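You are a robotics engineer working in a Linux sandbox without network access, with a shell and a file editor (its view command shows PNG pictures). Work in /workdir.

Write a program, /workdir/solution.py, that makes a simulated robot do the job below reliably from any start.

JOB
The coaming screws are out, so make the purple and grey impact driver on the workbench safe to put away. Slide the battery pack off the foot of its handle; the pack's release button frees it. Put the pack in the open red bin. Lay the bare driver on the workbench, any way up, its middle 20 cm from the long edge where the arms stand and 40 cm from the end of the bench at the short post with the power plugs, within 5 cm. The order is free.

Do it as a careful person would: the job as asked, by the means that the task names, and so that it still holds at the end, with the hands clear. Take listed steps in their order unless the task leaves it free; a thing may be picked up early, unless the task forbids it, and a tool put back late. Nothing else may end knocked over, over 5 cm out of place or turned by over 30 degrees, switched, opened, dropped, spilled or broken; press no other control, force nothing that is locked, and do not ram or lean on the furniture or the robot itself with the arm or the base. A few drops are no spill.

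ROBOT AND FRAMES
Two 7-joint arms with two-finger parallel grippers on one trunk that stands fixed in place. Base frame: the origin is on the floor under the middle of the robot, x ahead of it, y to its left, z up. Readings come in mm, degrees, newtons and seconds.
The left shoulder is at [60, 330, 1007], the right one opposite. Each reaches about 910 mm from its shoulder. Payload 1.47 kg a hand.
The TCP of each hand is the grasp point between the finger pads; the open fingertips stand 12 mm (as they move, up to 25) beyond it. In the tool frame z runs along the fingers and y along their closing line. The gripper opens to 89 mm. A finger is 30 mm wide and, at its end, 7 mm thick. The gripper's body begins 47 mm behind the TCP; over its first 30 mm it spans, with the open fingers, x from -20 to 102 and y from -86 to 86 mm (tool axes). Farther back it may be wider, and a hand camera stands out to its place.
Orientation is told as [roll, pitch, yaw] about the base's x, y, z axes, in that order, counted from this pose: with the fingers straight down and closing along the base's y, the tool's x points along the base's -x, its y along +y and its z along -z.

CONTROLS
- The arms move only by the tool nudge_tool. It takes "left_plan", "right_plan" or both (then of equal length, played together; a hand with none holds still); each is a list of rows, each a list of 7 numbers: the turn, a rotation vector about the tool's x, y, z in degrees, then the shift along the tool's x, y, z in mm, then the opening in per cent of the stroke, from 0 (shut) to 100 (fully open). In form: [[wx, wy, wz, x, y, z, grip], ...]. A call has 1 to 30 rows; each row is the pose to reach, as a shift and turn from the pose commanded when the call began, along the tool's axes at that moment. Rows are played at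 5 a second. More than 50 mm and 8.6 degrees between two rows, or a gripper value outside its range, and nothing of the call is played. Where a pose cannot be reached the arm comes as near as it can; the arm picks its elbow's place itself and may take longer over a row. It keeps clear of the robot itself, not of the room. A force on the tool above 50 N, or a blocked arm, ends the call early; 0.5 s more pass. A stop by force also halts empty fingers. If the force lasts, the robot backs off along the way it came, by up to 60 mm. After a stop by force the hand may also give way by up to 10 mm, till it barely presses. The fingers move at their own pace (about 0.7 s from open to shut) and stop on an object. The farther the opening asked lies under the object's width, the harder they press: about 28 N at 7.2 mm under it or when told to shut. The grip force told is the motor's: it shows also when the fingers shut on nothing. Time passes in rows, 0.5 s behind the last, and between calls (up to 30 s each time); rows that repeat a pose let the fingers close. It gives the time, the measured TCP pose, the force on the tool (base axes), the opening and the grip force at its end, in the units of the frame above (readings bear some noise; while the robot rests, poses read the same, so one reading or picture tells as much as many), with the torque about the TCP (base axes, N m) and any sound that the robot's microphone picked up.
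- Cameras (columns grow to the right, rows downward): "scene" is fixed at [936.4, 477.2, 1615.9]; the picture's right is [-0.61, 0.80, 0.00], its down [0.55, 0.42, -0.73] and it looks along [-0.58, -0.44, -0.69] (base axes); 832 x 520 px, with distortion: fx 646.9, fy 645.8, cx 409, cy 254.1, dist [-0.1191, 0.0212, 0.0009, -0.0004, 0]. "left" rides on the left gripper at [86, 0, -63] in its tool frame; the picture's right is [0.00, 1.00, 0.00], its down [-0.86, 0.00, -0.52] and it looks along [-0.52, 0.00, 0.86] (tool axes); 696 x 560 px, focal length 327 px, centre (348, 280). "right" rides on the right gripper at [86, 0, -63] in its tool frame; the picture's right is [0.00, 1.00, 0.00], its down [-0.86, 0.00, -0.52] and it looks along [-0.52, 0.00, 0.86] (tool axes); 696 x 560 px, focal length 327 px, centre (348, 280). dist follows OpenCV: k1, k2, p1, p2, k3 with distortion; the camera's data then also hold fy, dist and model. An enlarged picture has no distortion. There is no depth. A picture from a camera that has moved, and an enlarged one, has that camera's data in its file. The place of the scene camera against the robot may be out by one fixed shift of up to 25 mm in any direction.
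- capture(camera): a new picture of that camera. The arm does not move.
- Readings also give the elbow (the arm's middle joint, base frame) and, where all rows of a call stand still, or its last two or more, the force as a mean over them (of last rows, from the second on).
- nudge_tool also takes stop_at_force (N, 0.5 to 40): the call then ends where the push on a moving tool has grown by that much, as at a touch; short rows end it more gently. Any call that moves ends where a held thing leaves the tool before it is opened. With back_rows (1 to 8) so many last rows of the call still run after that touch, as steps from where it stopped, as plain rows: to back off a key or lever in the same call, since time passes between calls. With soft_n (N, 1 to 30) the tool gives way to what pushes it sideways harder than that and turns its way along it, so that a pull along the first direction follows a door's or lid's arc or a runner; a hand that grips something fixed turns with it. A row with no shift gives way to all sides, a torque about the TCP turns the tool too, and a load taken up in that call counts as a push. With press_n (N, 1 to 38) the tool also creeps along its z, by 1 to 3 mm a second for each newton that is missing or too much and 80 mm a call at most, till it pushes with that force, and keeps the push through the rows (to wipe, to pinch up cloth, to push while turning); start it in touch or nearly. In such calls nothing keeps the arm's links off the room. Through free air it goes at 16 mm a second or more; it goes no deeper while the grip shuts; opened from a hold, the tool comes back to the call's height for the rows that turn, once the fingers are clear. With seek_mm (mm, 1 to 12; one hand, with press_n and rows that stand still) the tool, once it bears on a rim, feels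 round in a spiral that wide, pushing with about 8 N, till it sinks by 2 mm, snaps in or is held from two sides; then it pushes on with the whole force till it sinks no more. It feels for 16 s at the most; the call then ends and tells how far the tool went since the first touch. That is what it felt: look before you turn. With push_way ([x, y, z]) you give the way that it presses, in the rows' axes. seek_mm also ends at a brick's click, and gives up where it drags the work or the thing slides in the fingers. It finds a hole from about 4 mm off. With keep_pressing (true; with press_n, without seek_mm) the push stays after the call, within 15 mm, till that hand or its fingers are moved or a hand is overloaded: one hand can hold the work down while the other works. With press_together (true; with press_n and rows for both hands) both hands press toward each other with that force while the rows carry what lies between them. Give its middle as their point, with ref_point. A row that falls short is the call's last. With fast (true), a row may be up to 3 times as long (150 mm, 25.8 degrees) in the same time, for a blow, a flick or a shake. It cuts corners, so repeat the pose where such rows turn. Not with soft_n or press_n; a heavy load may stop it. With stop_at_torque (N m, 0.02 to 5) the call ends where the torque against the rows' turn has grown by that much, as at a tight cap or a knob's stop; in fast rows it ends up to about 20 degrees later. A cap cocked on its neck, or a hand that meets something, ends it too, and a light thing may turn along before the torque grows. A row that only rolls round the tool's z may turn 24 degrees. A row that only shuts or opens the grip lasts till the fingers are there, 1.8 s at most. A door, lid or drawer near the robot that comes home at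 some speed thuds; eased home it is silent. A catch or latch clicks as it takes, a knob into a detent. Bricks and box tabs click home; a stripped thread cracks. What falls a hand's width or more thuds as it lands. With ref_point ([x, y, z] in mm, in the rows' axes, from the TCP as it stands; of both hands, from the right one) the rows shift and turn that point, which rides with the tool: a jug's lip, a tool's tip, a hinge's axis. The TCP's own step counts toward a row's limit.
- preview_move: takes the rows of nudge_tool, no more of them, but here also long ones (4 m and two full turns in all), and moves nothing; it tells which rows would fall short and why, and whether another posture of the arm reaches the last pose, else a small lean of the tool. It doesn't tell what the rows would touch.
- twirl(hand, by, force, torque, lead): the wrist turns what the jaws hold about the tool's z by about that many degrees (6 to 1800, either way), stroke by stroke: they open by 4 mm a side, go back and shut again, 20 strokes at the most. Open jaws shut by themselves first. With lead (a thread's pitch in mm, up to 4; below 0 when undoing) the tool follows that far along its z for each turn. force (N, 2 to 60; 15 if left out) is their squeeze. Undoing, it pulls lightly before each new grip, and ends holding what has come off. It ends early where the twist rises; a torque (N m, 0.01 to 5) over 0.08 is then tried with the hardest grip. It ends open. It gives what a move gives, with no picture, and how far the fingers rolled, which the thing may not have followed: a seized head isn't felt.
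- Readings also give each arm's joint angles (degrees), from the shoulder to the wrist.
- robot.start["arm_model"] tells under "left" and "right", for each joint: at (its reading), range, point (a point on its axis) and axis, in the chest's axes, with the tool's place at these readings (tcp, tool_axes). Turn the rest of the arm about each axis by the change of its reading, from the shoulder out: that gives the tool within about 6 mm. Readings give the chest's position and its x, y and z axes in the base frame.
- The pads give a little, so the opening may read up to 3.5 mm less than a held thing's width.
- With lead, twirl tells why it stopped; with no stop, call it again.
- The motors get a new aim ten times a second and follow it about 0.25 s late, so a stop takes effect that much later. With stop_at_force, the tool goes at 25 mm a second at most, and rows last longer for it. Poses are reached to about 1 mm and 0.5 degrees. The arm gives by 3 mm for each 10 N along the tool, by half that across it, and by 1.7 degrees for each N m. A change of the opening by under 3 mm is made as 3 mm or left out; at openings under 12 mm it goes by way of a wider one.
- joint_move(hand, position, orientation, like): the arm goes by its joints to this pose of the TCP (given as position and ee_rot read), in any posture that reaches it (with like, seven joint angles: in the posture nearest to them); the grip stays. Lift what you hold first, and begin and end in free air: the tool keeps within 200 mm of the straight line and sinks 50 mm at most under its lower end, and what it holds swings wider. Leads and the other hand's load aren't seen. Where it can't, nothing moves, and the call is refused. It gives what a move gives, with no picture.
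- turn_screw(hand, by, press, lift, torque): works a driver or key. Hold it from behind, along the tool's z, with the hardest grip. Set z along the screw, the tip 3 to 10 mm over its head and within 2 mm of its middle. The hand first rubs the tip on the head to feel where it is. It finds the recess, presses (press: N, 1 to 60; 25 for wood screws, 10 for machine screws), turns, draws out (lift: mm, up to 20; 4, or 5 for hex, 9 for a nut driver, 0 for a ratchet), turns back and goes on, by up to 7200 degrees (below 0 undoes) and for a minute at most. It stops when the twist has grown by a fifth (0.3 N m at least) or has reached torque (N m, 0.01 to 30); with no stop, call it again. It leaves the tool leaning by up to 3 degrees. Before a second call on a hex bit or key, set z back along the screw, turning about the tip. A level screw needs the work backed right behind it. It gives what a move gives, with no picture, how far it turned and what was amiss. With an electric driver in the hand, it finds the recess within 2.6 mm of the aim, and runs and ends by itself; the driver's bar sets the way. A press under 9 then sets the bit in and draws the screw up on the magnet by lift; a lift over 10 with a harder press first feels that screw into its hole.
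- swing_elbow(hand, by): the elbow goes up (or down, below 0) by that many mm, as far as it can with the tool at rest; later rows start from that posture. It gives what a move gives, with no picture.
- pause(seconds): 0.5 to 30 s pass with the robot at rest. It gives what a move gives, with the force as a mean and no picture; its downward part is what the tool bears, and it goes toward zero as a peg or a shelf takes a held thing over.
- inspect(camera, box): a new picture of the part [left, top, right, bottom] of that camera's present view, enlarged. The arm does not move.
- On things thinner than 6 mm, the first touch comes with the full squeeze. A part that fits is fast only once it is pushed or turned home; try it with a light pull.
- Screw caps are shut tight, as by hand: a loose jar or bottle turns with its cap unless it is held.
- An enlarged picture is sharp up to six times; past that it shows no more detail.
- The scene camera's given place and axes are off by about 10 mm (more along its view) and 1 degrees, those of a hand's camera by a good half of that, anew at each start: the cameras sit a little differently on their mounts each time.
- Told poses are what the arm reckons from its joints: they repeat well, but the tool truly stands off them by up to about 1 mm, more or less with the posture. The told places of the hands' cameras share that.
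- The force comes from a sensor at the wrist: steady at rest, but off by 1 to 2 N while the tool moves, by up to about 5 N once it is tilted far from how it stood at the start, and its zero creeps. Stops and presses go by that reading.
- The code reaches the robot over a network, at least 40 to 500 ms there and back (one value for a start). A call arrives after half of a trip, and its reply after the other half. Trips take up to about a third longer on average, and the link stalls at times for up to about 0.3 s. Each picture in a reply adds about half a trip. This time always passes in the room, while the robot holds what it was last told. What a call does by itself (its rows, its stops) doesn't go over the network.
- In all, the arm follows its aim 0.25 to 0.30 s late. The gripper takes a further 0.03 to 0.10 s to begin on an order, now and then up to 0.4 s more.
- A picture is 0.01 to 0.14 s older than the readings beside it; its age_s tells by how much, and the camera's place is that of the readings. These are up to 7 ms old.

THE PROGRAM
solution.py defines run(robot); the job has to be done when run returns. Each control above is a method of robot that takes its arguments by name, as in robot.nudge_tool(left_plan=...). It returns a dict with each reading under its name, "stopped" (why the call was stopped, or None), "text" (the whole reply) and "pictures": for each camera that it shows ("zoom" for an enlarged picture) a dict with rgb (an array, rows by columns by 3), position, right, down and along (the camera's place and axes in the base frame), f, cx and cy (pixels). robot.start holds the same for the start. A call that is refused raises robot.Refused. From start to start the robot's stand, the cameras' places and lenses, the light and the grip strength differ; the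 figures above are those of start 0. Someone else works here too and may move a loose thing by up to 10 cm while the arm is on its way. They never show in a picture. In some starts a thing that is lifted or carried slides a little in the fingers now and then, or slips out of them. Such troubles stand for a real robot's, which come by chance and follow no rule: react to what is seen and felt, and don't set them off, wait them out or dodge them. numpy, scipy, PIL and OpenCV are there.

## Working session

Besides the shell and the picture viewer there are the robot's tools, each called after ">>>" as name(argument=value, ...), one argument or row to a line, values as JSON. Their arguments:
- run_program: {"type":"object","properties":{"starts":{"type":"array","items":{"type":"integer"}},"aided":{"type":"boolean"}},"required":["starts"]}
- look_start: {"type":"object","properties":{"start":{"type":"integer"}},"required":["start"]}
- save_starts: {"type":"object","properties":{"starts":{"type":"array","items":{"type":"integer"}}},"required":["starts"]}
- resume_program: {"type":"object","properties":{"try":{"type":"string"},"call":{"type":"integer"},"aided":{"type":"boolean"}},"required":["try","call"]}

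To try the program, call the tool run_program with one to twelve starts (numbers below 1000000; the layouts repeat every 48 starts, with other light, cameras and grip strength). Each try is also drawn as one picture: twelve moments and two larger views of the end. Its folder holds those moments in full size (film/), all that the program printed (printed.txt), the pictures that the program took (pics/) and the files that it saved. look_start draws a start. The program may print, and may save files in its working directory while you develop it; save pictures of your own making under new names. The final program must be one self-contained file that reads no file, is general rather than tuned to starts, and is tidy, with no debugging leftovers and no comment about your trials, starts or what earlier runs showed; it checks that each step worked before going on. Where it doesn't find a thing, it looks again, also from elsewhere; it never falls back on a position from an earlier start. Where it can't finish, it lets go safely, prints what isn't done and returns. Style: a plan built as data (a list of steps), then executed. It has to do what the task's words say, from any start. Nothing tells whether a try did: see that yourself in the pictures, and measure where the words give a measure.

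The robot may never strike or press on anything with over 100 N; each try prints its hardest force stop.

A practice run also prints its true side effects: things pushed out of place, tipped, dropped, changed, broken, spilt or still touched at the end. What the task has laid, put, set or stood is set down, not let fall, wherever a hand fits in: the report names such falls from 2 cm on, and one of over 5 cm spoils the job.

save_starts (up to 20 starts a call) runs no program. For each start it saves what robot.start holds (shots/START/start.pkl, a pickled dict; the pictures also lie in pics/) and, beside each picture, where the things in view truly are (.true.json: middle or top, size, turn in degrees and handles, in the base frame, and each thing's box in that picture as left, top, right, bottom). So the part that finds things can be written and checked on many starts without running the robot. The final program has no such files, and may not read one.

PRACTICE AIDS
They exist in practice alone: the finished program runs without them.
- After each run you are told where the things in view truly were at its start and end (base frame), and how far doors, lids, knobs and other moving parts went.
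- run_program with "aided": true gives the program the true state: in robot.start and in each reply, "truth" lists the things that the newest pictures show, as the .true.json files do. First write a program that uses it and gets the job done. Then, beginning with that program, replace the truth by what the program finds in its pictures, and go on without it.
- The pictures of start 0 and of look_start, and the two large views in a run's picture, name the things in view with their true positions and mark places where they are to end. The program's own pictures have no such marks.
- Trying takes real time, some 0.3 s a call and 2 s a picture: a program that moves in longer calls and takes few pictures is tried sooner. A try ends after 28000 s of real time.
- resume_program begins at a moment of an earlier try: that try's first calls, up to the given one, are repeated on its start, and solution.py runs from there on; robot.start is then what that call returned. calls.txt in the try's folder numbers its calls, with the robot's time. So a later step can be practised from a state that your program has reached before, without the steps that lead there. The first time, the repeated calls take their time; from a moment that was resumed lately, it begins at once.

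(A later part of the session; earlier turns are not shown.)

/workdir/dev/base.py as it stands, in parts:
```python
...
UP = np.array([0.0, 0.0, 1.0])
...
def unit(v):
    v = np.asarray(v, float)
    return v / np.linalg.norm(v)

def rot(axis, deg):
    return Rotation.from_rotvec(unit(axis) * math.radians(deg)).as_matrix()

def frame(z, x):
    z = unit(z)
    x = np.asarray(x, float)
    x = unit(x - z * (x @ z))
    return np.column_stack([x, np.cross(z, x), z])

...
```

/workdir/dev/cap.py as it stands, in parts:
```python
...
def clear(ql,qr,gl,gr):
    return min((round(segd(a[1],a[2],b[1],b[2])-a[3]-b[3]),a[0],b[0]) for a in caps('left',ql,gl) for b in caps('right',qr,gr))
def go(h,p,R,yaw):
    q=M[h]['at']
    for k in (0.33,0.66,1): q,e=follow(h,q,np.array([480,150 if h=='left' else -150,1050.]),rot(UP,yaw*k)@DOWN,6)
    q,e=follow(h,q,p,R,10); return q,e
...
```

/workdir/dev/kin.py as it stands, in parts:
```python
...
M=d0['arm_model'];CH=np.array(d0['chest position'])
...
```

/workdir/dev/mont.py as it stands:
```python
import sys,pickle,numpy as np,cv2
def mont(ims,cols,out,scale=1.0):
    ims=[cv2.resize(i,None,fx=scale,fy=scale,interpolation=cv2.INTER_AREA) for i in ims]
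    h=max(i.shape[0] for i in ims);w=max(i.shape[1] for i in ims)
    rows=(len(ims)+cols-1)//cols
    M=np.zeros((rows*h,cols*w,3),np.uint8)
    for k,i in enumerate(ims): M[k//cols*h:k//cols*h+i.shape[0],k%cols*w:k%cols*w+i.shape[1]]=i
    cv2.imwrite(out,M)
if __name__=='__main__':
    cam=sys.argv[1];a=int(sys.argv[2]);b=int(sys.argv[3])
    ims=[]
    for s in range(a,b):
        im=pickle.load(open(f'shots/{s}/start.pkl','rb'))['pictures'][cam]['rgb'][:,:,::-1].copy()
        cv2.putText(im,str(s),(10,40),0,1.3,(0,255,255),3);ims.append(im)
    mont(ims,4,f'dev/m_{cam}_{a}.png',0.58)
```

```bash
cd /workdir; cat dev/e5.py; echo ------; cat dev/e7.py; echo ------; cat dev/kin.py; echo -----; cat dev/cap.py; echo ----; cat dev/meas.py; echo; cat dev/show.py
```

```text
def tr(b, cam='left'):
    b.look(cam)
    D, P = b.truth['impact driver'], b.truth['battery pack']; a = math.radians(D['yaw'])
    print('    slide', round((np.array(P['centre']) - D['centre']) @ [math.cos(a), math.sin(a), 0] - 4.6, 1), P['centre'], P['yaw'], P['tilt'], b.truth['impact driver pack release button']['now'])
    a = math.radians(P['yaw']); u = np.array([math.cos(a), math.sin(a), 0])
    return np.array(P['centre']), u, np.cross(UP, u)
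def run(robot):
    b = Bot(robot); b.grip = dict(left=100, right=0)
    P, u, v = tr(b, 'right')
    t = math.radians(35); s, c = math.sin(t), math.cos(t)
    RL = frame(-UP * c - u * s, -v)
    eL = (-12 * s + 44.5 * c) * u + (-12 * c - 44.5 * s) * UP
    B = P + 61.5 * u + 14 * v
    b.move('left', B + 15 * u - eL + 120 * UP, RL)
    b.move('left', B + 15 * u - eL, RL, step=20, hold=2)
    b.move('left', B - 22 * u - eL, RL, step=3, hold=2); b.say('right'); tr(b)
    piv = eL - 4.5 * v
    for k in range(10):
        p, R = b.pose('left')
        F = np.array(b.last['left_wrist_force']) @ u
        Q = rot(UP, 4)
        b.move('left', p + piv - Q @ piv - u * np.clip((30 - F) * 0.7, -6, 6), Q @ R, turn=1.2, hold=2); piv = Q @ piv
        tr(b)
    b.move('left', b.pose('left')[0] + 50 * u, step=4, hold=2); tr(b)
------
def tr(b, cam='left'):
    b.look(cam)
    D, P = b.truth['impact driver'], b.truth['battery pack']; a = math.radians(D['yaw'])
    print('    slide', round((np.array(P['centre']) - D['centre']) @ [math.cos(a), math.sin(a), 0] - 4.6, 1), P['centre'], P['yaw'], P['tilt'], b.truth['impact driver pack release button']['now'], b.last['left_ee_rot'])
    a = math.radians(P['yaw']); u = np.array([math.cos(a), math.sin(a), 0])
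    return np.array(P['centre']), u, np.cross(UP, u)
def run(robot):
    b = Bot(robot); b.grip = dict(left=100, right=0)
    a = math.radians(95); u = np.array([math.cos(a), math.sin(a), 0]); v = np.cross(UP, u)
    t = math.radians(35); s, c = math.sin(t), math.cos(t)
    eL = (-12 * s + 44.5 * c) * u + (-12 * c - 44.5 * s) * UP
    piv = rot(UP, 12) @ (eL - 4.5 * v)
    for k in range(11):
        p, R = b.pose('left')
        F = np.array(b.last['left_wrist_force']) @ u
        Q = rot(UP, 3.5 if k > 1 else 0.01)
        b.move('left', p + piv - Q @ piv - u * np.clip((42 - F) * 0.9, -6, 8), Q @ R, step=3, turn=1.2, hold=2); piv = Q @ piv
        tr(b)
    b.move('left', b.pose('left')[0] + 60 * u, step=4, hold=2); tr(b)
------
import numpy as np,pickle,sys
from scipy.spatial.transform import Rotation
sys.path.insert(0,'/workdir/dev')
from base import *
d0=pickle.load(open('/workdir/shots/0/start.pkl','rb'))
M=d0['arm_model'];CH=np.array(d0['chest position'])
def fk(h,q,pts=False):
    m=M[h];R=np.eye(3);t=np.zeros(3);ax=[];pp=[]
    for i in range(7):
        a=unit(m['axis'][i]);p=np.array(m['point'][i])
        ax.append(R@a);pp.append(R@p+t+CH)
        Ri=rot(a,q[i]-m['at'][i])
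        t=R@(p-Ri@p)+t;R=R@Ri
    P=R@np.array(m['tcp'])+t+CH;T=R@np.array(m['tool_axes']).T
    return (P,T,np.array(ax),np.array(pp)) if pts else (P,T)
def ik(h,p,R,q,it=100):
    q=np.array(q,float);rg=np.array(M[h]['range'])
    for _ in range(it):
        P,T,ax,pp=fk(h,q,True)
        e=np.r_[p-P,200*Rotation.from_matrix(R@T.T).as_rotvec()]
        if np.linalg.norm(e)<0.05:break
        J=np.r_[np.cross(ax,P-pp).T,200*ax.T]
        dq=np.degrees(J.T@np.linalg.solve(J@J.T+100*np.eye(6),e))
        dq*=min(1,10/np.abs(dq).max())
        q=np.clip(q+dq,rg[:,0]+2,rg[:,1]-2)
    return q,np.linalg.norm(e)
def follow(h,q,p,R,n=20):
    p0,R0=fk(h,q);w=Rotation.from_matrix(R0.T@R).as_rotvec()
    for k in range(1,n+1):
        q,e=ik(h,p0+(p-p0)*k/n,R0@Rotation.from_rotvec(w*k/n).as_matrix(),q)
    return q,e
if __name__=='__main__':
    for h in ['left','right']:
        for yaw in range(-170,171,34):
            q,e=follow(h,M[h]['at'],np.array([650,20,950.]),rot(UP,yaw)@DOWN)
            print(h,yaw,q,round(e,1))
-----
import sys; sys.path.insert(0,'/workdir/dev')
from kin import *
def segd(a,b,c,d):
    s=np.linspace(0,1,15)[:,None]; A=a+(b-a)*s;B=c+(d-c)*s
    return np.linalg.norm(A[:,None]-B[None],axis=2).min()
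def caps(h,q,gap=45):
    P,T,ax,pp=fk(h,q,True); x,y,z=T.T
    w=51+0.4*gap
    return [('fore',pp[3],pp[4],50),('j56',pp[4],P-247*z,48),('wrist',P-247*z,P-150*z,45),('body',P-100*z+25*y,P-100*z-25*y,37),('kn',P-62*z+(w-15)*y,P-62*z-(w-15)*y,18),('cam',P-65*z+40*x,P-65*z+85*x,22)]
def clear(ql,qr,gl,gr):
    return min((round(segd(a[1],a[2],b[1],b[2])-a[3]-b[3]),a[0],b[0]) for a in caps('left',ql,gl) for b in caps('right',qr,gr))
def go(h,p,R,yaw):
    q=M[h]['at']
    for k in (0.33,0.66,1): q,e=follow(h,q,np.array([480,150 if h=='left' else -150,1050.]),rot(UP,yaw*k)@DOWN,6)
    q,e=follow(h,q,p,R,10); return q,e
if __name__=='__main__':
  for ang in (-90,-110,-130):
   for P in ([500,-60,838.],[520,-100,838.]):
    P=np.array(P);u=rot(UP,ang)[:,0];v=np.cross(UP,u);print(ang,P)
    zl=unit(-UP+0.58*u+0.4*v);RL=frame(zl,-v)
    ql,e=go('left',P-66*u-6*v+5*UP-25*zl,RL,ang+90);print(' back',ql.round(),round(e))
    for th in (10,35):
        Q=rot(UP,th);t=np.radians(40);s,c=np.sin(t),np.cos(t)
        R=Q@frame(-UP*c-u*s,v);eL=(-12*s+44.5*c)*u+(-12*c-44.5*s)*UP
        qr,e=go('right',P+58*u+9.5*v-Q@(eL-7*v),R,ang-90+th);print(' rock',qr.round(),round(e),clear(ql,qr,0,89))
    qr,e=go('right',P-22*u+78*v,frame(-UP,v),ang-90);print(' handle',qr.round(),round(e),clear(ql,qr,0,65))
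    for s in (50,100):
        q2,e=follow('left',ql,P+(s-66)*u-6*v+5*UP-25*zl,RL);print(' push',q2.round(),round(e),clear(q2,qr,0,45))
----
import sys,json; sys.path.insert(0,'dev')
from base import *
def load(p):
    d=json.load(open(p+'.json')); d={k:(np.array(v) if isinstance(v,list) else v) for k,v in d.items()}; d['rgb']=cv2.imread(p+'.png')[:,:,::-1].copy(); return d
def ortho(pic,O,a,b,ra,rb,s=4):
    A,B=np.meshgrid(np.arange(ra[0],ra[1],1/s),np.arange(rb[1],rb[0],-1/s))
    uv=project(pic,O+A[...,None]*a+B[...,None]*b).astype(np.float32)
    im=cv2.remap(pic['rgb'][:,:,::-1],uv[...,0]-.5,uv[...,1]-.5,cv2.INTER_CUBIC)
    im=np.uint8(255*(im/255.)**0.7)
    for x in range(ra[0],ra[1],10):
        X=int((x-ra[0])*s);cv2.line(im,(X,0),(X,im.shape[0] if x%50==0 else 8),(0,255,255),1)
        if x%20==0: cv2.putText(im,str(x),(X-10,20),0,.4,(0,255,255))
    for y in range(rb[0],rb[1],10):
        Y=int((rb[1]-y)*s);cv2.line(im,(0,Y),(im.shape[1] if y%50==0 else 8,Y),(0,255,255),1)
        if y%20==0: cv2.putText(im,str(y),(10,Y+4),0,.4,(0,255,255))
    return im
if __name__=='__main__':
    P=np.array([620,-53,838.]);u = np.array([math.cos(math.radians(44)), math.sin(math.radians(44)), 0]); v = np.cross(UP, u)
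    pic=load('runs/006_start11/pics/004_zoom')
    a=ortho(pic,P-UP*4,u,v,(-80,150),(-50,210));b=ortho(pic,P+UP*35,u,v,(-80,150),(-50,210))
    cv2.imwrite('dev/m.png',np.hstack([a,b]))

import sys; sys.path.insert(0,'/workdir/dev')
from mont import *
import glob
cols=int(sys.argv[1]);sc=float(sys.argv[2])
fs=[f for a in sys.argv[3:] for f in sorted(glob.glob(a))]
ims=[np.uint8(255*(cv2.imread(f)/255.)**0.75) for f in fs]
for i,f in zip(ims,fs): cv2.putText(i,f.split('/')[-1][:-4],(5,25),0,.8,(0,255,255),2)
mont(ims,cols,'/workdir/dev/m.png',sc)
```

View /workdir/start0/pics/000_scene.png

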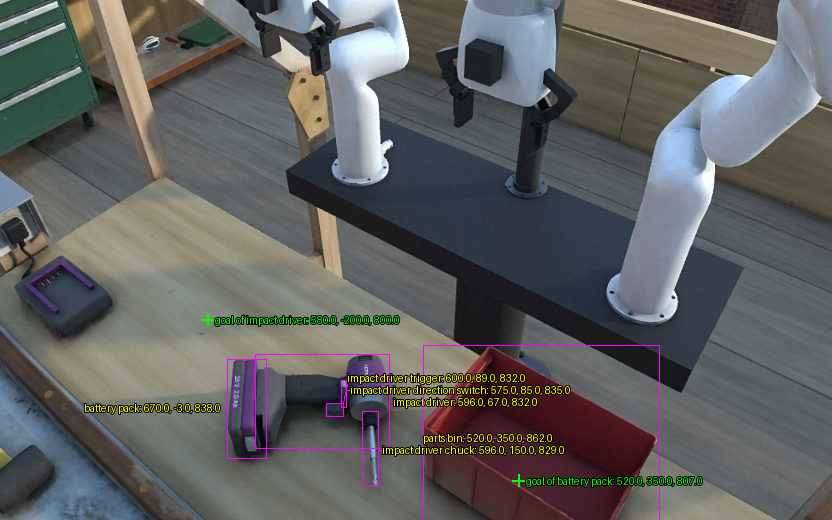

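```bash
cd /workdir; python3 dev/show.py 3 0.75 shots/0/pics/000_right.png shots/7/pics/000_right.png shots/13/pics/000_right.png shots/0/pics/000_left.png shots/7/pics/000_left.png shots/13/pics/000_left.png; ls runs; ls runs/015_start11 runs/015_start11/pics | head -50; cat shots/0/pics/000_left.true.json | head -c 2500
```

```text
002_start1
005_start11
006_start0
006_start11
006_start5
007_start11
008_start11
009_start11
010_start11
011_start11
012_start11
013_start11
014_start11
015_start11
runs/015_start11:
calls.txt
film
film.png
pics
printed.txt
solution.py

runs/015_start11/pics:
041_left.json
041_left.png
043_left.json
043_left.png
046_left.json
046_left.png
048_left.json
048_left.png
050_left.json
050_left.png
053_left.json
053_left.png
055_left.json
055_left.png
057_left.json
057_left.png
060_left.json
060_left.png
062_left.json
062_left.png
064_left.json
064_left.png
067_left.json
067_left.png
{"time_s": 0.0, "things": [{"name": "impact driver", "centre": [596.0, 67.0, 832.0], "size": [114.0, 70.0, 178.0], "yaw": 44.0, "tilt": 87, "foot_top_z": [793.0, 872.0], "box": [227, 260, 332, 374]}, {"name": "battery pack", "centre": [670.0, -3.0, 838.0], "size": [114.0, 76.0, 44.0], "yaw": 44.0, "tilt": 87, "foot_top_z": [799.0, 877.0], "box": [206, 320, 274, 391]}, {"name": "parts bin", "centre": [520.0, 350.0, 862.0], "size": [150.0, 235.0, 125.0], "yaw": -180.0, "tilt": 0, "foot_top_z": [800.0, 925.0], "handles": [[520.0, 465.0, 865.0]], "box": [387, 224, 608, 360]}, {"name": "staging bench top", "top": [596.0, 80.0, 800.0], "size": [1340.0, 422.0], "yaw": 90.0}, {"name": "impact driver direction switch", "centre": [575.0, 85.0, 835.0], "moves": "slides", "axis": [0.04, -0.04, -1.0], "now": -4.0, "shut_open": [-4.0, 4.0], "box": [288, 310, 296, 320]}, {"name": "impact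 driver chuck", "centre": [596.0, 150.0, 829.0], "moves": "turns", "axis": [0.72, 0.69, 0.0], "pivot": [651.0, 204.0, 829.0], "now": -0.0, "shut_open": [0.0, 360.0], "box": [322, 303, 368, 343]}, {"name": "impact driver trigger", "centre": [600.0, 89.0, 832.0], "moves": "slides", "axis": [-0.72, -0.69, 0.0], "now": -0.0, "shut_open": [0.0, 8.0], "box": [291, 313, 305, 326]}]}
```

View /workdir/dev/m.png

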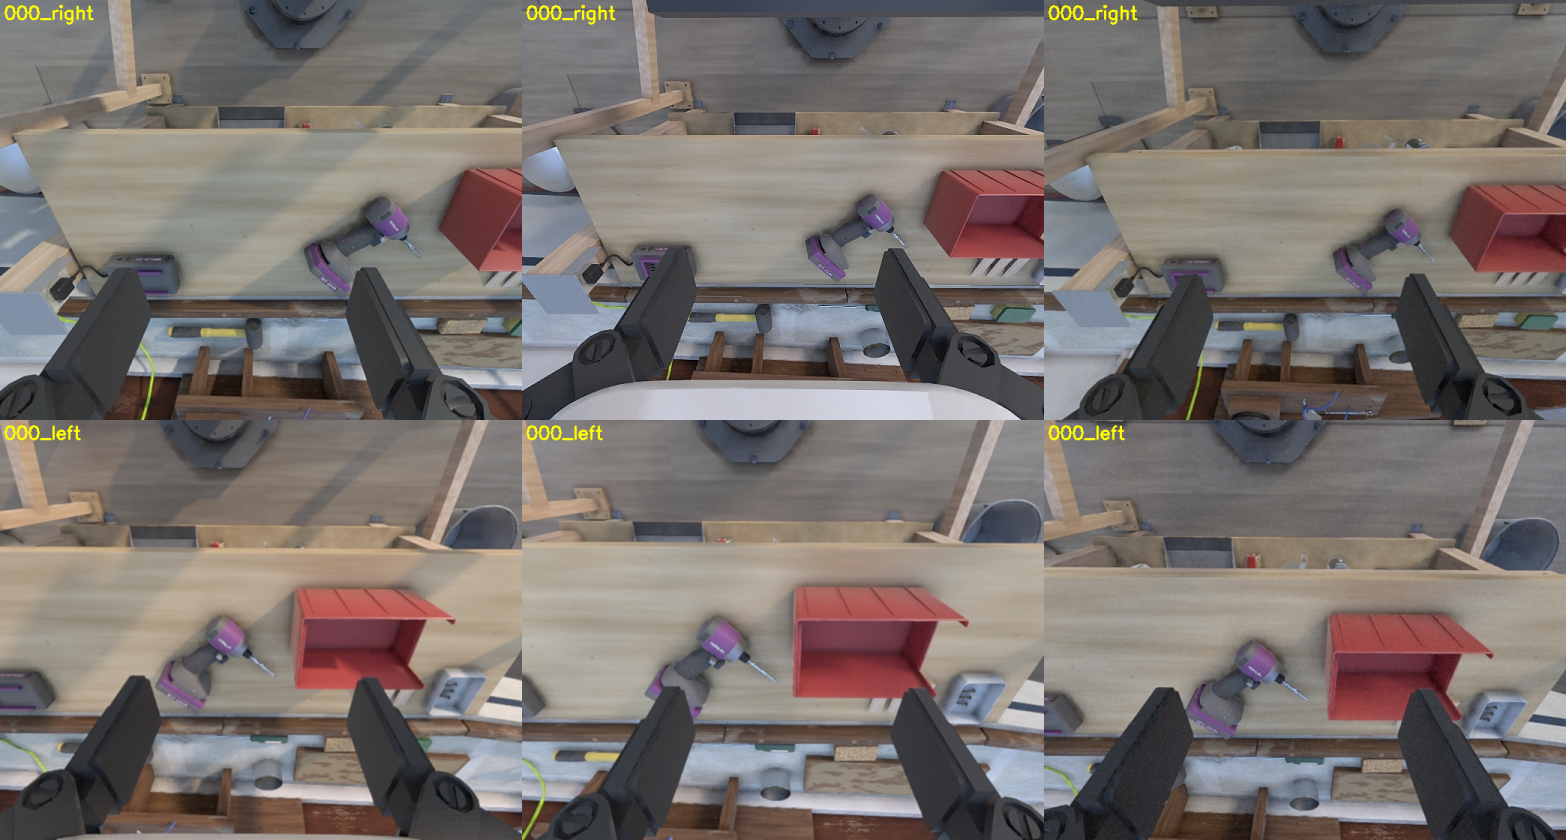

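```bash
cd /workdir; cat dev/e4.py; echo ----; cat dev/e3.py | head -40; cat runs/015_start11/printed.txt | cut -c1-220; tail -32 runs/015_start11/calls.txt | cut -c1-160 | head -12
```

```text
def tr(b, cam='right'):
    b.look(cam)
    D, P = b.truth['impact driver'], b.truth['battery pack']; a = math.radians(D['yaw'])
    print('    slide', round((np.array(P['centre']) - D['centre']) @ [math.cos(a), math.sin(a), 0] - 4.6, 1), [(t['centre'], t.get('yaw'), t.get('tilt'), t.get('now')) for t in (b.truth.get(n) for n in ('impact driver', 'battery pack', 'impact driver pack release button')) if t])
def run(robot):
    b = Bot(robot); b.grip = dict(left=0, right=0)
    u = np.array([0, 1., 0]); RL = b.pose('left')[1]; p = b.pose('left')[0]
    for k in range(3):
        r = b.move('left', b.pose('left')[0] - 10 * u, RL, step=2, hold=2); tr(b, 'left')
        if r['left_wrist_force'][1] > 18: break
    b.move('left', p + 25 * u, RL, step=5); b.move('left', p + 25 * u + 150 * UP, RL)
    c = robot.start['pictures'].get('scene') or b.look('scene')
    T = np.array([560, 200, 1020.]); a = unit(T - c['position'])
    z = unit(np.cross(a, np.cross(-UP, a)))
    R = frame(z, a)
    b.move('left', T, R, grip=100, hold=3)
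    uv = project(c, T - 20 * z); b.zoom('scene', [uv[0] - 140, uv[1] - 88, uv[0] + 140, uv[1] + 88])
    b.move('left', T, R, grip=84, hold=3); b.zoom('scene', [uv[0] - 140, uv[1] - 88, uv[0] + 140, uv[1] + 88])
    b.move('left', T, R, grip=0, hold=3); b.zoom('scene', [uv[0] - 140, uv[1] - 88, uv[0] + 140, uv[1] + 88])
    b.move('left', T, R @ rot(UP, 80), grip=84, hold=3); b.zoom('scene', [uv[0] - 140, uv[1] - 88, uv[0] + 140, uv[1] + 88])
----
def tr(b, cam='right'):
    b.look(cam)
    print('    ', [(t['centre'], t.get('yaw'), t.get('tilt'), t.get('now')) for t in (b.truth.get(n) for n in ('impact driver', 'battery pack', 'impact driver pack release button')) if t])
def run(robot):
    b = Bot(robot); b.grip = dict(left=0, right=0)
    P = np.array([541, 16, 838.]); u = np.array([math.cos(math.radians(94)), math.sin(math.radians(94)), 0]); v = np.cross(UP, u)
    b.move('left', b.pose('left')[0] + 100 * UP + [30, 50, 0])
    g = b.pose('right')[0]
    b.move('right', g + [0, 0, 10]); b.move('right', g + [0, 70, 10], step=10);  b.move('right', g + [0, 70, -1], step=10)
    RL = frame(-UP + 0.2 * u + 0.15 * v, -v)
    tip = 25 * RL[:, 2]
    B = P - 57 * u - 10 * v
    b.move('left', B - 25 * u - tip + 100 * UP, RL)
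    b.move('left', B - 25 * u - tip, RL, step=15, hold=2, stop_at_force=5); tr(b, 'left')
    b.move('left', B + 5 * u - tip, RL, step=2, stop_at_force=3); tr(b, 'left')
    for k in range(3):
        r = b.move('left', b.pose('left')[0] + 15 * u, RL, step=1.5, stop_at_force=10); b.say('right'); tr(b, 'left')
        if r['stopped']: break
t=47.8 left at [542.4, -44.7, 871.2] ('err', array([ 1.2 ,  4.17, -0.3 ])) F [-3.2, 30.5, 3.9] T [1.1, 0.12, -0.09] gap 89.3 0.4  
    slide -1.0 [550.0, -69.0, 838.0] 93.0 87 4.0 [32.4, 0.1, -161.6]
t=49.5 left at [544.1, -48.5, 870.8] ('err', array([ 1.  ,  4.17, -0.4 ])) F [-4.6, 36.4, 3.6] T [1.18, 0.16, -0.1] gap 89.3 0.5  
    slide 0.1 [551.0, -72.0, 838.0] 93.0 87 4.0 [31.9, 0.2, -161.4]
t=51.2 left at [545.6, -51.1, 870.3] ('err', array([-0.72,  1.86, -0.5 ])) F [-5.6, 39.0, 3.7] T [1.29, 0.25, -0.37] gap 89.3 0.5  
    slide 1.3 [553.0, -74.0, 838.0] 95.0 87 4.0 [31.3, 0.1, -158.2]
t=53.0 left at [546.5, -53.1, 870.2]  F [-8.3, 39.7, 5.4] T [1.43, 0.36, -0.64] gap 89.3 1.0  
    slide 0.8 [553.0, -76.0, 838.0] 96.0 87 4.0 [31.3, 0.0, -155.3]
t=54.7 left at [546.9, -54.1, 869.2]  F [-9.6, 40.3, 5.0] T [1.39, 0.35, -0.75] gap 89.3 0.7  
    slide 1.1 [553.0, -78.0, 838.0] 98.0 86 3.8 [31.1, -0.2, -152.0]
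t=56.4 left at [548.2, -54.7, 868.6]  F [-10.2, 38.8, 4.3] T [1.35, 0.44, -0.34] gap 89.3 1.2  ['heard: pop']
    slide 4.1 [553.0, -79.0, 838.0] 98.0 86 3.9 [31.0, -0.1, -147.6]
t=58.1 left at [550.1, -54.3, 868.7]  F [-10.6, 40.8, 5.2] T [1.4, 0.48, -0.42] gap 89.3 0.2  
    slide 4.8 [554.0, -79.0, 838.0] 98.0 86 3.8 [31.1, 0.1, -144.2]
t=59.9 left at [552.0, -53.8, 868.5]  F [-10.8, 40.8, 4.9] T [1.4, 0.46, -0.51] gap 89.3 1.0  
    slide 7.6 [554.0, -79.0, 838.0] 99.0 86 3.7 [31.0, -0.1, -140.9]
t=61.6 left at [552.9, -53.2, 868.6]  F [-10.5, 40.6, 4.6] T [1.34, 0.44, -0.55] gap 89.3 1.5  
    slide 7.6 [554.0, -79.0, 838.0] 98.0 86 3.5 [31.1, 0.0, -137.8]
t=63.4 left at [553.0, -54.6, 867.3] ('err', array([-1.45, -1.86, -1.3 ])) F [-12.3, 39.4, 3.9] T [1.3, 0.52, -0.45] gap 89.3 0.7  
    slide 10.3 [554.0, -80.0, 838.0] 98.0 86 3.3 [30.6, -0.3, -133.8]
t=64.6 left at [551.8, -56.8, 866.1] ('err', array([-2.77, -1.82, -1.2 ])) F [0.8, 0.2, 0.2] T [-0.01, 0.11, -0.05] gap 88.9 0.0 stopped in row 3 (right hand): the force on the tool passed  
    slide 24.0 [555.0, -73.0, 838.0] 95.0 86 -0.0 [30.5, -0.4, -132.8]
t=68.9 left at [546.4, 3.4, 866.6]  F [0.1, 0.2, 0.1] T [0.0, 0.01, -0.01] gap 88.9 0.1  
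    slide 24.0 [555.0, -73.0, 838.0] 95.0 86 -0.0 [30.9, -0.5, -132.6]
20 36.9 s nudge_tool
21 40.5 s nudge_tool
22 40.5 s capture
23 42.4 s nudge_tool
24 42.4 s capture
25 44.3 s nudge_tool
26 44.3 s capture
27 46.2 s nudge_tool
28 47.8 s nudge_tool
29 47.9 s capture
30 49.5 s nudge_tool
31 49.6 s capture
```

```bash
cd /workdir; for r in 011 012 013 014; do echo == $r; sed -n '/^def run/,$p' runs/${r}_start11/solution.py | head -24 | cut -c1-170; done | grep -n -i -E "==|right|RR" | head -40; head -14 runs/011_start11/printed.txt | cut -c1-200
```

```text
1:== 011
3:    b = Bot(robot); b.grip = dict(left=100, right=0)
4:    b.move('right', grip=75, hold=4)
5:    p, R = b.pose('right'); b.move('right', p - 130 * R[:, 2], step=20)
6:    P, u, v = tr(b, 'right')
8:    RR = frame(-UP * c + u * s, v); RL = frame(-UP * c - u * s, -v)
12:    b.move('right', A - 15 * u - eR + 100 * UP, RR, grip=0)
13:    b.move('right', A - 15 * u - eR, RR, step=20)
14:    b.move('right', A - 0.5 * u - eR, RR, step=4)
19:    b.move('left', B - 10 * u - eL, RL, step=3, hold=2); b.say('right'); tr(b)
23:        F = np.array(b.last['left_wrist_force']) @ u
26:== 012
28:    b = Bot(robot); b.grip = dict(left=100, right=0)
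29:    b.grip['right'] = 75
30:    P, u, v = tr(b, 'right')
32:    RR = frame(-UP * c + u * s, v); RL = frame(-UP * c - u * s, -v)
36:    b.move('right', A - 15 * u - eR + 100 * UP, RR, grip=0)
37:    b.move('right', A - 15 * u - eR, RR, step=20)
38:    b.move('right', A + 1 * u - eR, RR, step=4)
43:    b.move('left', B - 16 * u - eL, RL, step=3, hold=2); b.say('right'); tr(b)
47:        F = np.array(b.last['left_wrist_force']) @ u
51:== 013
53:    b = Bot(robot); b.grip = dict(left=100, right=0)
54:    P, u, v = tr(b, 'right')
61:    b.move('left', B - 22 * u - eL, RL, step=3, hold=2); b.say('right'); tr(b)
65:        F = np.array(b.last['left_wrist_force']) @ u
70:== 014
72:    b = Bot(robot); b.grip = dict(left=100, right=0)
73:    P = np.array([544, -54, 838.]); a = math.radians(100); u = np.array([math.cos(a), math.sin(a), 0]); v = np.cross(UP, u)
75:    b.move('right', b.pose('right')[0] + [0, -10, 0]); b.move('right', b.pose('right')[0] + [0, 0, 100], grip=100)
76:    p, R = view_pose(P + 20 * v, -UP, v, 190); b.move('right', p, R, hold=2); b.zoom('right', [218, 170, 478, 390])
t=20.0 right at [470.3, -80.5, 834.8]  F [0.7, 1.1, 0.4] T [-0.14, 0.14, -0.03] gap 66.5 0.0  
t=22.0 right at [436.1, -80.2, 959.2]  F [0.7, 0.7, 0.0] T [-0.09, 0.12, 0.0] gap 66.5 0.1  
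    slide 0.5 [541.0, -53.0, 838.0] 95.0 87 -0.0
t=24.9 right at [548.4, -142.2, 956.2]  F [-0.8, -3.4, 1.0] T [0.37, -0.1, -0.07] gap 0.0 22.8  
t=26.7 right at [549.1, -144.2, 855.9]  F [-0.9, -3.2, 1.4] T [0.31, -0.12, -0.07] gap 0.0 22.4  
t=28.1 right at [548.1, -129.2, 856.7]  F [-1.3, -3.9, 1.1] T [0.35, -0.12, -0.07] gap 0.0 23.2  
t=31.9 left at [500.8, 100.2, 1100.2]  F [-0.1, 0.2, -0.3] T [-0.02, -0.02, 0.0] gap 0.0 19.9  
t=34.5 left at [515.0, 40.5, 975.1]  F [-0.7, 0.3, 0.4] T [0.0, -0.09, 0.06] gap 0.0 19.2  
t=36.7 left at [515.0, 40.3, 856.9]  F [-0.4, 0.9, 0.4] T [-0.08, -0.05, 0.02] gap 0.0 19.5  
t=39.5 left at [518.9, 19.0, 855.9] ('err', array([ 0.94,  3.69, -0.25])) F [-2.3, 6.3, 1.8] T [-0.05, -0.07, 0.05] gap 0.0 19.1  ['heard: click']
t=39.5 right at [548.3, -130.7, 856.5]  F [-1.3, -6.5, 1.5] T [0.34, -0.12, -0.08] gap 0.0 22.9  ['heard: click']
    slide 1.3 [542.0, -55.0, 838.0] 95.0 87 3.5
t=41.3 left at [519.2, 16.9, 856.2]  F [-2.4, 8.8, 2.1] T [-0.07, -0.06, 0.07] gap 0.0 19.6  
    slide 0.3 [543.0, -56.0, 838.0] 94.0 87 3.7
```

```bash
cd /workdir; sed -n '/^def run/,$p' runs/012_start11/solution.py | cut -c1-170; cat runs/012_start11/printed.txt | cut -c1-170 | head -16; cat runs/015_start11/calls.txt | head -22 | tr '\n' ';'
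```

```text
def run(robot):
    b = Bot(robot); b.grip = dict(left=100, right=0)
    b.grip['right'] = 75
    P, u, v = tr(b, 'right')
    t = math.radians(52); s, c = math.sin(t), math.cos(t)
    RR = frame(-UP * c + u * s, v); RL = frame(-UP * c - u * s, -v)
    eR = (25 * s + 6 * c) * u + (6 * s - 25 * c) * UP
    eL = -(25 * s + 6 * c) * u + (6 * s - 25 * c) * UP
    A = P - 57 * u + 0 * v
    b.move('right', A - 15 * u - eR + 100 * UP, RR, grip=0)
    b.move('right', A - 15 * u - eR, RR, step=20)
    b.move('right', A + 1 * u - eR, RR, step=4)
    B = P + 61.5 * u + 14 * v
    b.move('left', [500, 100, 1100], rot(UP, 120) @ DOWN, grip=0)
    b.move('left', B + 15 * u - eL + 120 * UP, RL)
    b.move('left', B + 15 * u - eL, RL, step=20, hold=2)
    b.move('left', B - 16 * u - eL, RL, step=3, hold=2); b.say('right'); tr(b)
    piv = eL - 4.5 * v
    for k in range(12):
        p, R = b.pose('left')
        F = np.array(b.last['left_wrist_force']) @ u
        Q = rot(UP, 3.5)
        b.move('left', p + piv - Q @ piv - u * np.clip((30 - F) * 0.6, -5, 5), Q @ R, turn=1.2, hold=2); piv = Q @ piv
        tr(b)
    b.zoom('left', [248, 220, 448, 400])
    b.move('left', b.pose('left')[0] + 50 * u, step=4, hold=2); tr(b)
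    b.zoom('left', [248, 220, 448, 400])
    slide 0.5 [541.0, -53.0, 838.0] 95.0 87 -0.0
t=25.4 right at [538.7, -128.9, 950.3] ('err', array([-10.61,  19.13,   1.64])) F [-1.2, -5.0, 2.0] T [0.3, -0.14, -0.13] gap 0.0 22.1 stopped in row 8 (right hand): the 
t=26.4 right at [538.8, -129.8, 942.1] ('err', array([-10.51,  18.23,  93.44])) F [-1.2, -4.7, 1.8] T [0.29, -0.15, -0.14] gap 0.0 22.5 stopped in row 2 (right hand): the
t=28.2 right at [542.7, -118.3, 938.2] ('err', array([-5.22, 13.79, 89.54])) F [-1.3, -4.7, 2.0] T [0.27, -0.16, -0.15] gap 0.0 22.7 stopped in row 3 (right hand): the ar
t=32.0 left at [500.3, 100.7, 1099.6]  F [-0.4, 0.6, 0.1] T [-0.07, -0.05, 0.01] gap 0.0 19.6  
t=34.9 left at [518.2, 44.7, 968.3]  F [-0.3, 0.8, 0.5] T [0.0, -0.02, 0.03] gap 0.0 19.2  
t=37.1 left at [519.2, 45.3, 851.5] ('err', array([0.85, 0.01, 2.84])) F [-0.4, -0.6, 8.3] T [1.23, 0.05, 0.06] gap 0.0 19.3  
t=40.3 left at [521.1, 16.7, 847.7] ('err', array([ 0.05,  2.29, -0.96])) F [1.0, 4.1, 0.2] T [0.02, -0.08, 0.15] gap 0.0 19.6  
t=40.3 right at [542.7, -118.1, 938.3]  F [-1.3, -4.6, 1.8] T [0.28, -0.17, -0.15] gap 0.0 22.7  
    slide -0.4 [543.0, -65.0, 838.0] 91.0 87 0.6
t=42.0 left at [519.2, 10.0, 846.9]  F [-0.2, 3.9, 1.4] T [0.04, -0.03, 0.07] gap 0.0 19.5  
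    slide 1.2 [544.0, -70.0, 838.0] 89.0 87 0.4
t=43.7 left at [517.5, 3.2, 846.9]  F [-0.1, 0.6, 0.4] T [0.0, 0.0, 0.0] gap 0.0 19.2  
    slide -1.0 [545.0, -75.0, 838.0] 88.0 87 -0.0
t=45.4 left at [517.3, -0.6, 846.6]  F [0.6, 3.4, -0.8] T [0.03, 0.0, 0.02] gap 0.0 19.6  
    slide 1.7 [545.0, -75.0, 838.0] 88.0 87 -0.0
1 2.8 s nudge_tool;2 4.8 s nudge_tool;3 7.1 s nudge_tool;4 7.1 s capture;5 10.6 s nudge_tool;6 10.6 s capture;7 14.1 s nudge_tool;8 14.2 s capture;9 16.6 s nudge_tool;10 16.7 s capture;11 20.0 s nudge_tool;12 22.0 s nudge_tool;13 22.0 s capture;14 24.9 s nudge_tool;15 26.7 s nudge_tool;16 28.1 s nudge_tool;17 31.9 s nudge_tool;18 31.9 s capture;19 34.6 s nudge_tool;20 36.9 s nudge_tool;21 40.5 s nudge_tool;22 40.5 s capture;
```

```bash
cd /workdir; cat > dev/cap2.py <<'E'
import sys; sys.path.insert(0,'/workdir/dev')
from cap import *
for ang in (70,90,105,120):
  for P in ([540,-50,838.],[620,-50,838.]):
    P=np.array(P);u=rot(UP,ang)[:,0];v=np.cross(UP,u);print(ang,P)
    qr,e=go('right',P-76*u+18*UP,frame(-UP+0.58*u,v),ang-90);print(' back',qr.round(),round(e))
    for th in (5,35):
        Q=rot(UP,th);t=np.radians(35);s,c=np.sin(t),np.cos(t)
        R=Q@frame(-UP*c-u*s,-v);eL=(-12*s+44.5*c)*u+(-12*c-44.5*s)*UP
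        ql,e=go('left',P+58*u+9.5*v-Q@(eL-5*v),R,ang+90+th);print(' rock',ql.round(),round(e),clear(ql,qr,89,0))
    zl=unit(-UP+0.4*v-0.25*u);RL=frame(zl,-v)
    ql,e=go('left',P-72*u-7*v-25*zl,RL,ang+90);print(' hook',ql.round(),round(e))
    for s in (0,60,120):
        qr,e=go('right',P-(22+s)*u+78*v,frame(-UP+0.15*u,v),ang-90);print(' handle',qr.round(),round(e),clear(ql,qr,0,65))
E
python3 dev/cap2.py
```

```text
70 [540. -50. 838.]
 back [ -12.    8.   33.  135.   46.   26. -173.] 28
 rock [ 48.  29. -27. 102.  57.  61. -24.] 0 (55, 'kn', 'kn')
 rock [ 51.  22. -22. 113.  64.  35.  -3.] 0 (61, 'kn', 'kn')
 hook [ 35.  71.   5.  23.  14. 102.  16.] 1
 handle [  70.   13.  -37.  128.   22.   36. -142.] 0 (6, 'fore', 'j56')
 handle [  72.    4.  -42.  139.   15.   33. -143.] 0 (56, 'body', 'body')
 handle [  70.   -6.  -47.  148.    3.   31. -139.] 0 (70, 'kn', 'body')
70 [620. -50. 838.]
 back [  -9.   21.   27.  119.   33.   29. -173.] 0
 rock [ 39.  42. -25.  80.  57.  69. -21.] 0 (54, 'kn', 'kn')
 rock [ 42.  34. -20.  95.  60.  43.  -0.] 0 (61, 'kn', 'kn')
 hook [28. 69. 20. 29. -0. 93. 15.] 45
 handle [  62.   26.  -35.  112.   30.   44. -151.] 0 (0, 'fore', 'j56')
 handle [  62.   19.  -39.  122.   28.   40. -155.] 0 (11, 'body', 'body')
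 handle [  64.   12.  -44.  131.   25.   37. -159.] 0 (39, 'kn', 'kn')
90 [540. -50. 838.]
 back [ -45.   29.   62.  124.    7.   35. -173.] 0
 rock [ 53.  21. -25. 115.  62.  42. -11.] 0 (54, 'kn', 'kn')
 rock [ 52.  18. -15. 121.  63.  15.  16.] 0 (61, 'kn', 'kn')
 hook [ 42.  61. -20.  45.  39.  90.  23.] 0
 handle [  71.   13.  -41.  129.   25.   40. -168.] 0 (36, 'fore', 'j56')
 handle [  69.    8.  -45.  134.   22.   39. -173.] 0 (56, 'body', 'wrist')
 handle [  52.    3.  -36.  139.   16.   38. -173.] 12 (69, 'kn', 'body')
90 [620. -50. 838.]
 back [ -28.   37.   47.  104.    5.   42. -173.] 0
 rock [ 44.  33. -23.  97.  60.  50.  -9.] 0 (54, 'kn', 'kn')
 rock [ 44.  29. -15. 105.  58.  23.  19.] 0 (61, 'kn', 'kn')
 hook [25. 71. 24. 28.  0. 88. 32.] 37
 handle [  53.   24.  -30.  112.   27.   46. -173.] 0 (20, 'body', 'wrist')
 handle [  32.   18.  -13.  118.   18.   43. -173.] 0 (27, 'body', 'body')
 handle [   3.   15.   10.  122.    9.   42. -173.] 0 (54, 'kn', 'kn')
105 [540. -50. 838.]
 back [ -44.   44.   65.  111.  -13.   49. -173.] 0
 rock [ 55.  17. -21. 121.  66.  27.   0.] 0 (54, 'kn', 'kn')
 rock [ 49.  17.  -8. 127.  42.   2.  50.] 0 (61, 'kn', 'kn')
 hook [ 42.  55. -20.  57.  41.  80.  31.] 0
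 handle [   8.   11.   19.  128.    7.   40. -173.] 1 (53, 'body', 'wrist')
 handle [ -29.   14.   49.  129.   -3.   41. -173.] 0 (56, 'body', 'wrist')
 handle [ 127.  -22. -113.  129.  -17.   44. -170.] 0 (71, 'kn', 'body')
105 [620. -50. 838.]
 back [ -32.   55.   59.   88.  -17.   59. -173.] 0
 rock [ 46.  28. -19. 105.  61.  35.   3.] 0 (54, 'kn', 'kn')
 rock [ 45.  27. -11. 111.  44.  10.  46.] 0 (61, 'kn', 'kn')
 hook [23. 73. 26. 25. -0. 85. 45.] 26
 handle [   6.   23.   18.  111.    2.   46. -173.] 0 (34, 'body', 'wrist')
 handle [ -15.   26.   35.  111.   -8.   47. -173.] 0 (41, 'body', 'body')
 handle [ -32.   30.   47.  110.  -17.   50. -173.] 0 (64, 'kn', 'body')
120 [540. -50. 838.]
 back [ 139.  -64. -105.   95.  -33.   68. -173.] 0
 rock [ 54.  16. -14. 125.  64.  12.  17.] 0 (54, 'kn', 'kn')
 rock [ 65.  17. -29. 130. -14.   0. 118.] 0 (61, 'kn', 'kn')
 hook [ 43.  49. -19.  67.  43.  70.  41.] 0
 handle [ 141.  -30. -113.  123.  -25.   48. -167.] 0 (53, 'body', 'wrist')
 handle [ 134.  -34. -112.  121.  -30.   51. -171.] 0 (56, 'body', 'wrist')
 handle [ 128.  -41. -109.  116.  -37.   57. -173.] 0 (71, 'kn', 'body')
120 [620. -50. 838.]
 back [ 153.  -81.  -94.   66.  -50.   86. -173.] 0
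 rock [ 47.  26. -14. 110.  58.  20.  20.] 0 (54, 'kn', 'kn')
 rock [ 53.  27. -20. 115.  13.   5.  91.] 0 (61, 'kn', 'kn')
 hook [24. 76. 23. 18.  2. 84. 57.] 12
 handle [ 151.  -42. -120.  105.  -32.   57. -167.] 0 (46, 'body', 'wrist')
 handle [ 146.  -45. -120.  101.  -35.   60. -173.] 0 (52, 'body', 'body')
 handle [ 139.  -56. -112.   94.  -46.   69. -173.] 0 (70, 'kn', 'body')
```

```bash
cd /workdir; cat > dev/cap2.py <<'E'
import sys; sys.path.insert(0,'/workdir/dev')
from cap import *
for ang in (-180,-155,-130,-110):
  for P in ([500,-20,838.],[620,-20,838.]):
    P=np.array(P);u=rot(UP,ang)[:,0];v=np.cross(UP,u);print(ang,P)
    zl=unit(-UP+0.3*v+0.2*u);RL=frame(zl,-u)
    ql,e=go('left',P-72*u-2*v-25*zl,RL,ang+360);print(' back',ql.round(),round(e))
    for th in (5,35):
        Q=rot(UP,th);t=np.radians(35);s,c=np.sin(t),np.cos(t)
        R=Q@frame(-UP*c-u*s,v);eL=(-12*s+44.5*c)*u+(-12*c-44.5*s)*UP
        qr,e=go('right',P+58*u+9.5*v-Q@(eL-5*v),R,ang-90+th);print(' rock',qr.round(),round(e),clear(ql,qr,0,89))
    for s in (0,60,120):
        qr,e=go('right',P-(22+s)*u+78*v,frame(-UP,v),ang-90);print(' handle',qr.round(),round(e),clear(ql,qr,0,65))
E
python3 dev/cap2.py; python3 -c "
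import sys; sys.path.insert(0,'/workdir/dev')
from kin import *
print(M['left']['range'])"
```

```text
-180 [500. -20. 838.]
 back [ 45.  40. -26.  83.  39.  69.   6.] 0
 rock [ 76.   5. -39. 137. -61.  17. 173.] 21 (48, 'body', 'kn')
 rock [ 59.   5. -22. 146.  -5.  -6.  98.] 0 (53, 'body', 'kn')
 handle [ 47.  20. -22. 116.  10.  46. 110.] 0 (27, 'kn', 'body')
 handle [ 43.  29. -22. 102.  13.  52. 105.] 0 (14, 'body', 'wrist')
 handle [ 38.  40. -22.  85.  16.  58. 102.] 0 (21, 'kn', 'body')
-180 [620. -20. 838.]
 back [19. 75. 18. 18.  2. 89. 23.] 12
 rock [ 58.  22. -30. 121. -31.  10. 147.] 0 (38, 'body', 'kn')
 rock [ 41.  20.  -7. 122.  38.   4.  53.] 0 (41, 'body', 'kn')
 handle [ 38.  40. -22.  85.  16.  58. 102.] 0 (27, 'kn', 'body')
 handle [ 32.  53. -21.  62.  18.  68. 102.] 0 (18, 'body', 'wrist')
 handle [ 18.  76.  -1.  18.   1.  84. 108.] 13 (29, 'kn', 'body')
-155 [500. -20. 838.]
 back [ 47.  29. -25. 101.  40.  54.  24.] 0
 rock [ 64.   5. -35. 145. -34.  -5. 125.] 0 (48, 'body', 'kn')
 rock [ 64.   5. -26. 138.  71.  15.   2.] 0 (53, 'body', 'kn')
 handle [ 47.  26. -22. 107.  13.  50.  83.] 0 (27, 'kn', 'body')
 handle [ 44.  37. -22.  90.  15.  56.  82.] 0 (14, 'body', 'wrist')
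 handle [ 39.  50. -21.  67.  17.  66.  83.] 0 (21, 'kn', 'body')
-155 [620. -20. 838.]
 back [ 33.  52. -23.  62.  41.  69.  27.] 0
 rock [ 40.  20.  -9. 123.  33.   2.  61.] 0 (48, 'body', 'kn')
 rock [ 43.  21. -17. 116.  63.  26.   5.] 0 (53, 'body', 'kn')
 handle [ 36.  48. -22.  72.  18.  64.  78.] 0 (27, 'kn', 'body')
 handle [24. 73. -9. 23.  8. 84. 86.] 1 (14, 'body', 'wrist')
 handle [22. 69.  0. 32. -0. 71. 88.] 39 (10, 'body', 'wrist')
-130 [500. -20. 838.]
 back [ 50.  19. -25. 117.  38.  37.  48.] 0
 rock [ 61.   6. -26. 137.  72.  14.   4.] 0 (48, 'body', 'kn')
 rock [ 56.   8. -30. 131.  61.  39. -17.] 0 (53, 'body', 'kn')
 handle [ 48.  32. -23.  98.  15.  53.  59.] 0 (27, 'kn', 'body')
 handle [ 46.  43. -21.  80.  17.  60.  61.] 0 (14, 'body', 'wrist')
 handle [ 42.  58. -20.  53.  18.  72.  65.] 0 (21, 'kn', 'body')
-130 [620. -20. 838.]
 back [ 39.  38. -23.  87.  39.  51.  46.] 0
 rock [ 40.  22. -16. 114.  62.  24.   8.] 0 (48, 'body', 'kn')
 rock [ 40.  27. -24. 105.  59.  51. -15.] 0 (53, 'body', 'kn')
 handle [ 35.  56. -22.  56.  20.  71.  55.] 0 (27, 'kn', 'body')
 handle [26. 73.  0. 24. -0. 80. 66.] 17 (8, 'kn', 'body')
 handle [27. 74.  0. 24. -0. 73. 67.] 53 (-11, 'body', 'wrist')
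-110 [500. -20. 838.]
 back [ 53.  12. -23. 128.  30.  25.  74.] 0
 rock [ 54.   9. -28. 130.  64.  33. -11.] 0 (48, 'body', 'kn')
 rock [ 50.  16. -31. 120.  54.  57. -30.] 0 (53, 'body', 'kn')
 handle [ 49.  35. -23.  92.  16.  55.  40.] 0 (27, 'kn', 'body')
 handle [ 48.  45. -21.  76.  17.  62.  45.] 0 (14, 'body', 'wrist')
 handle [ 46.  59. -20.  51.  18.  72.  50.] 0 (6, 'wrist', 'fore')
-110 [620. -20. 838.]
 back [ 42.  30. -22. 101.  35.  37.  68.] 0
 rock [ 38.  28. -22. 105.  61.  44.  -8.] 0 (48, 'body', 'kn')
 rock [ 35.  36. -25.  90.  54.  69. -27.] 0 (53, 'body', 'kn')
 handle [ 34.  63. -22.  43.  20.  76.  39.] 0 (27, 'kn', 'body')
 handle [29. 71.  0. 27. -0. 79. 49.] 23 (-1, 'kn', 'body')
 handle [31. 73.  0. 26. -0. 74. 52.] 53 (-28, 'body', 'wrist')
[[-175.0, 175.0], [-116.0, 118.0], [-175.0, 175.0], [-3.0, 181.0], [-175.0, 175.0], [-95.0, 178.0], [-175.0, 175.0]]
```

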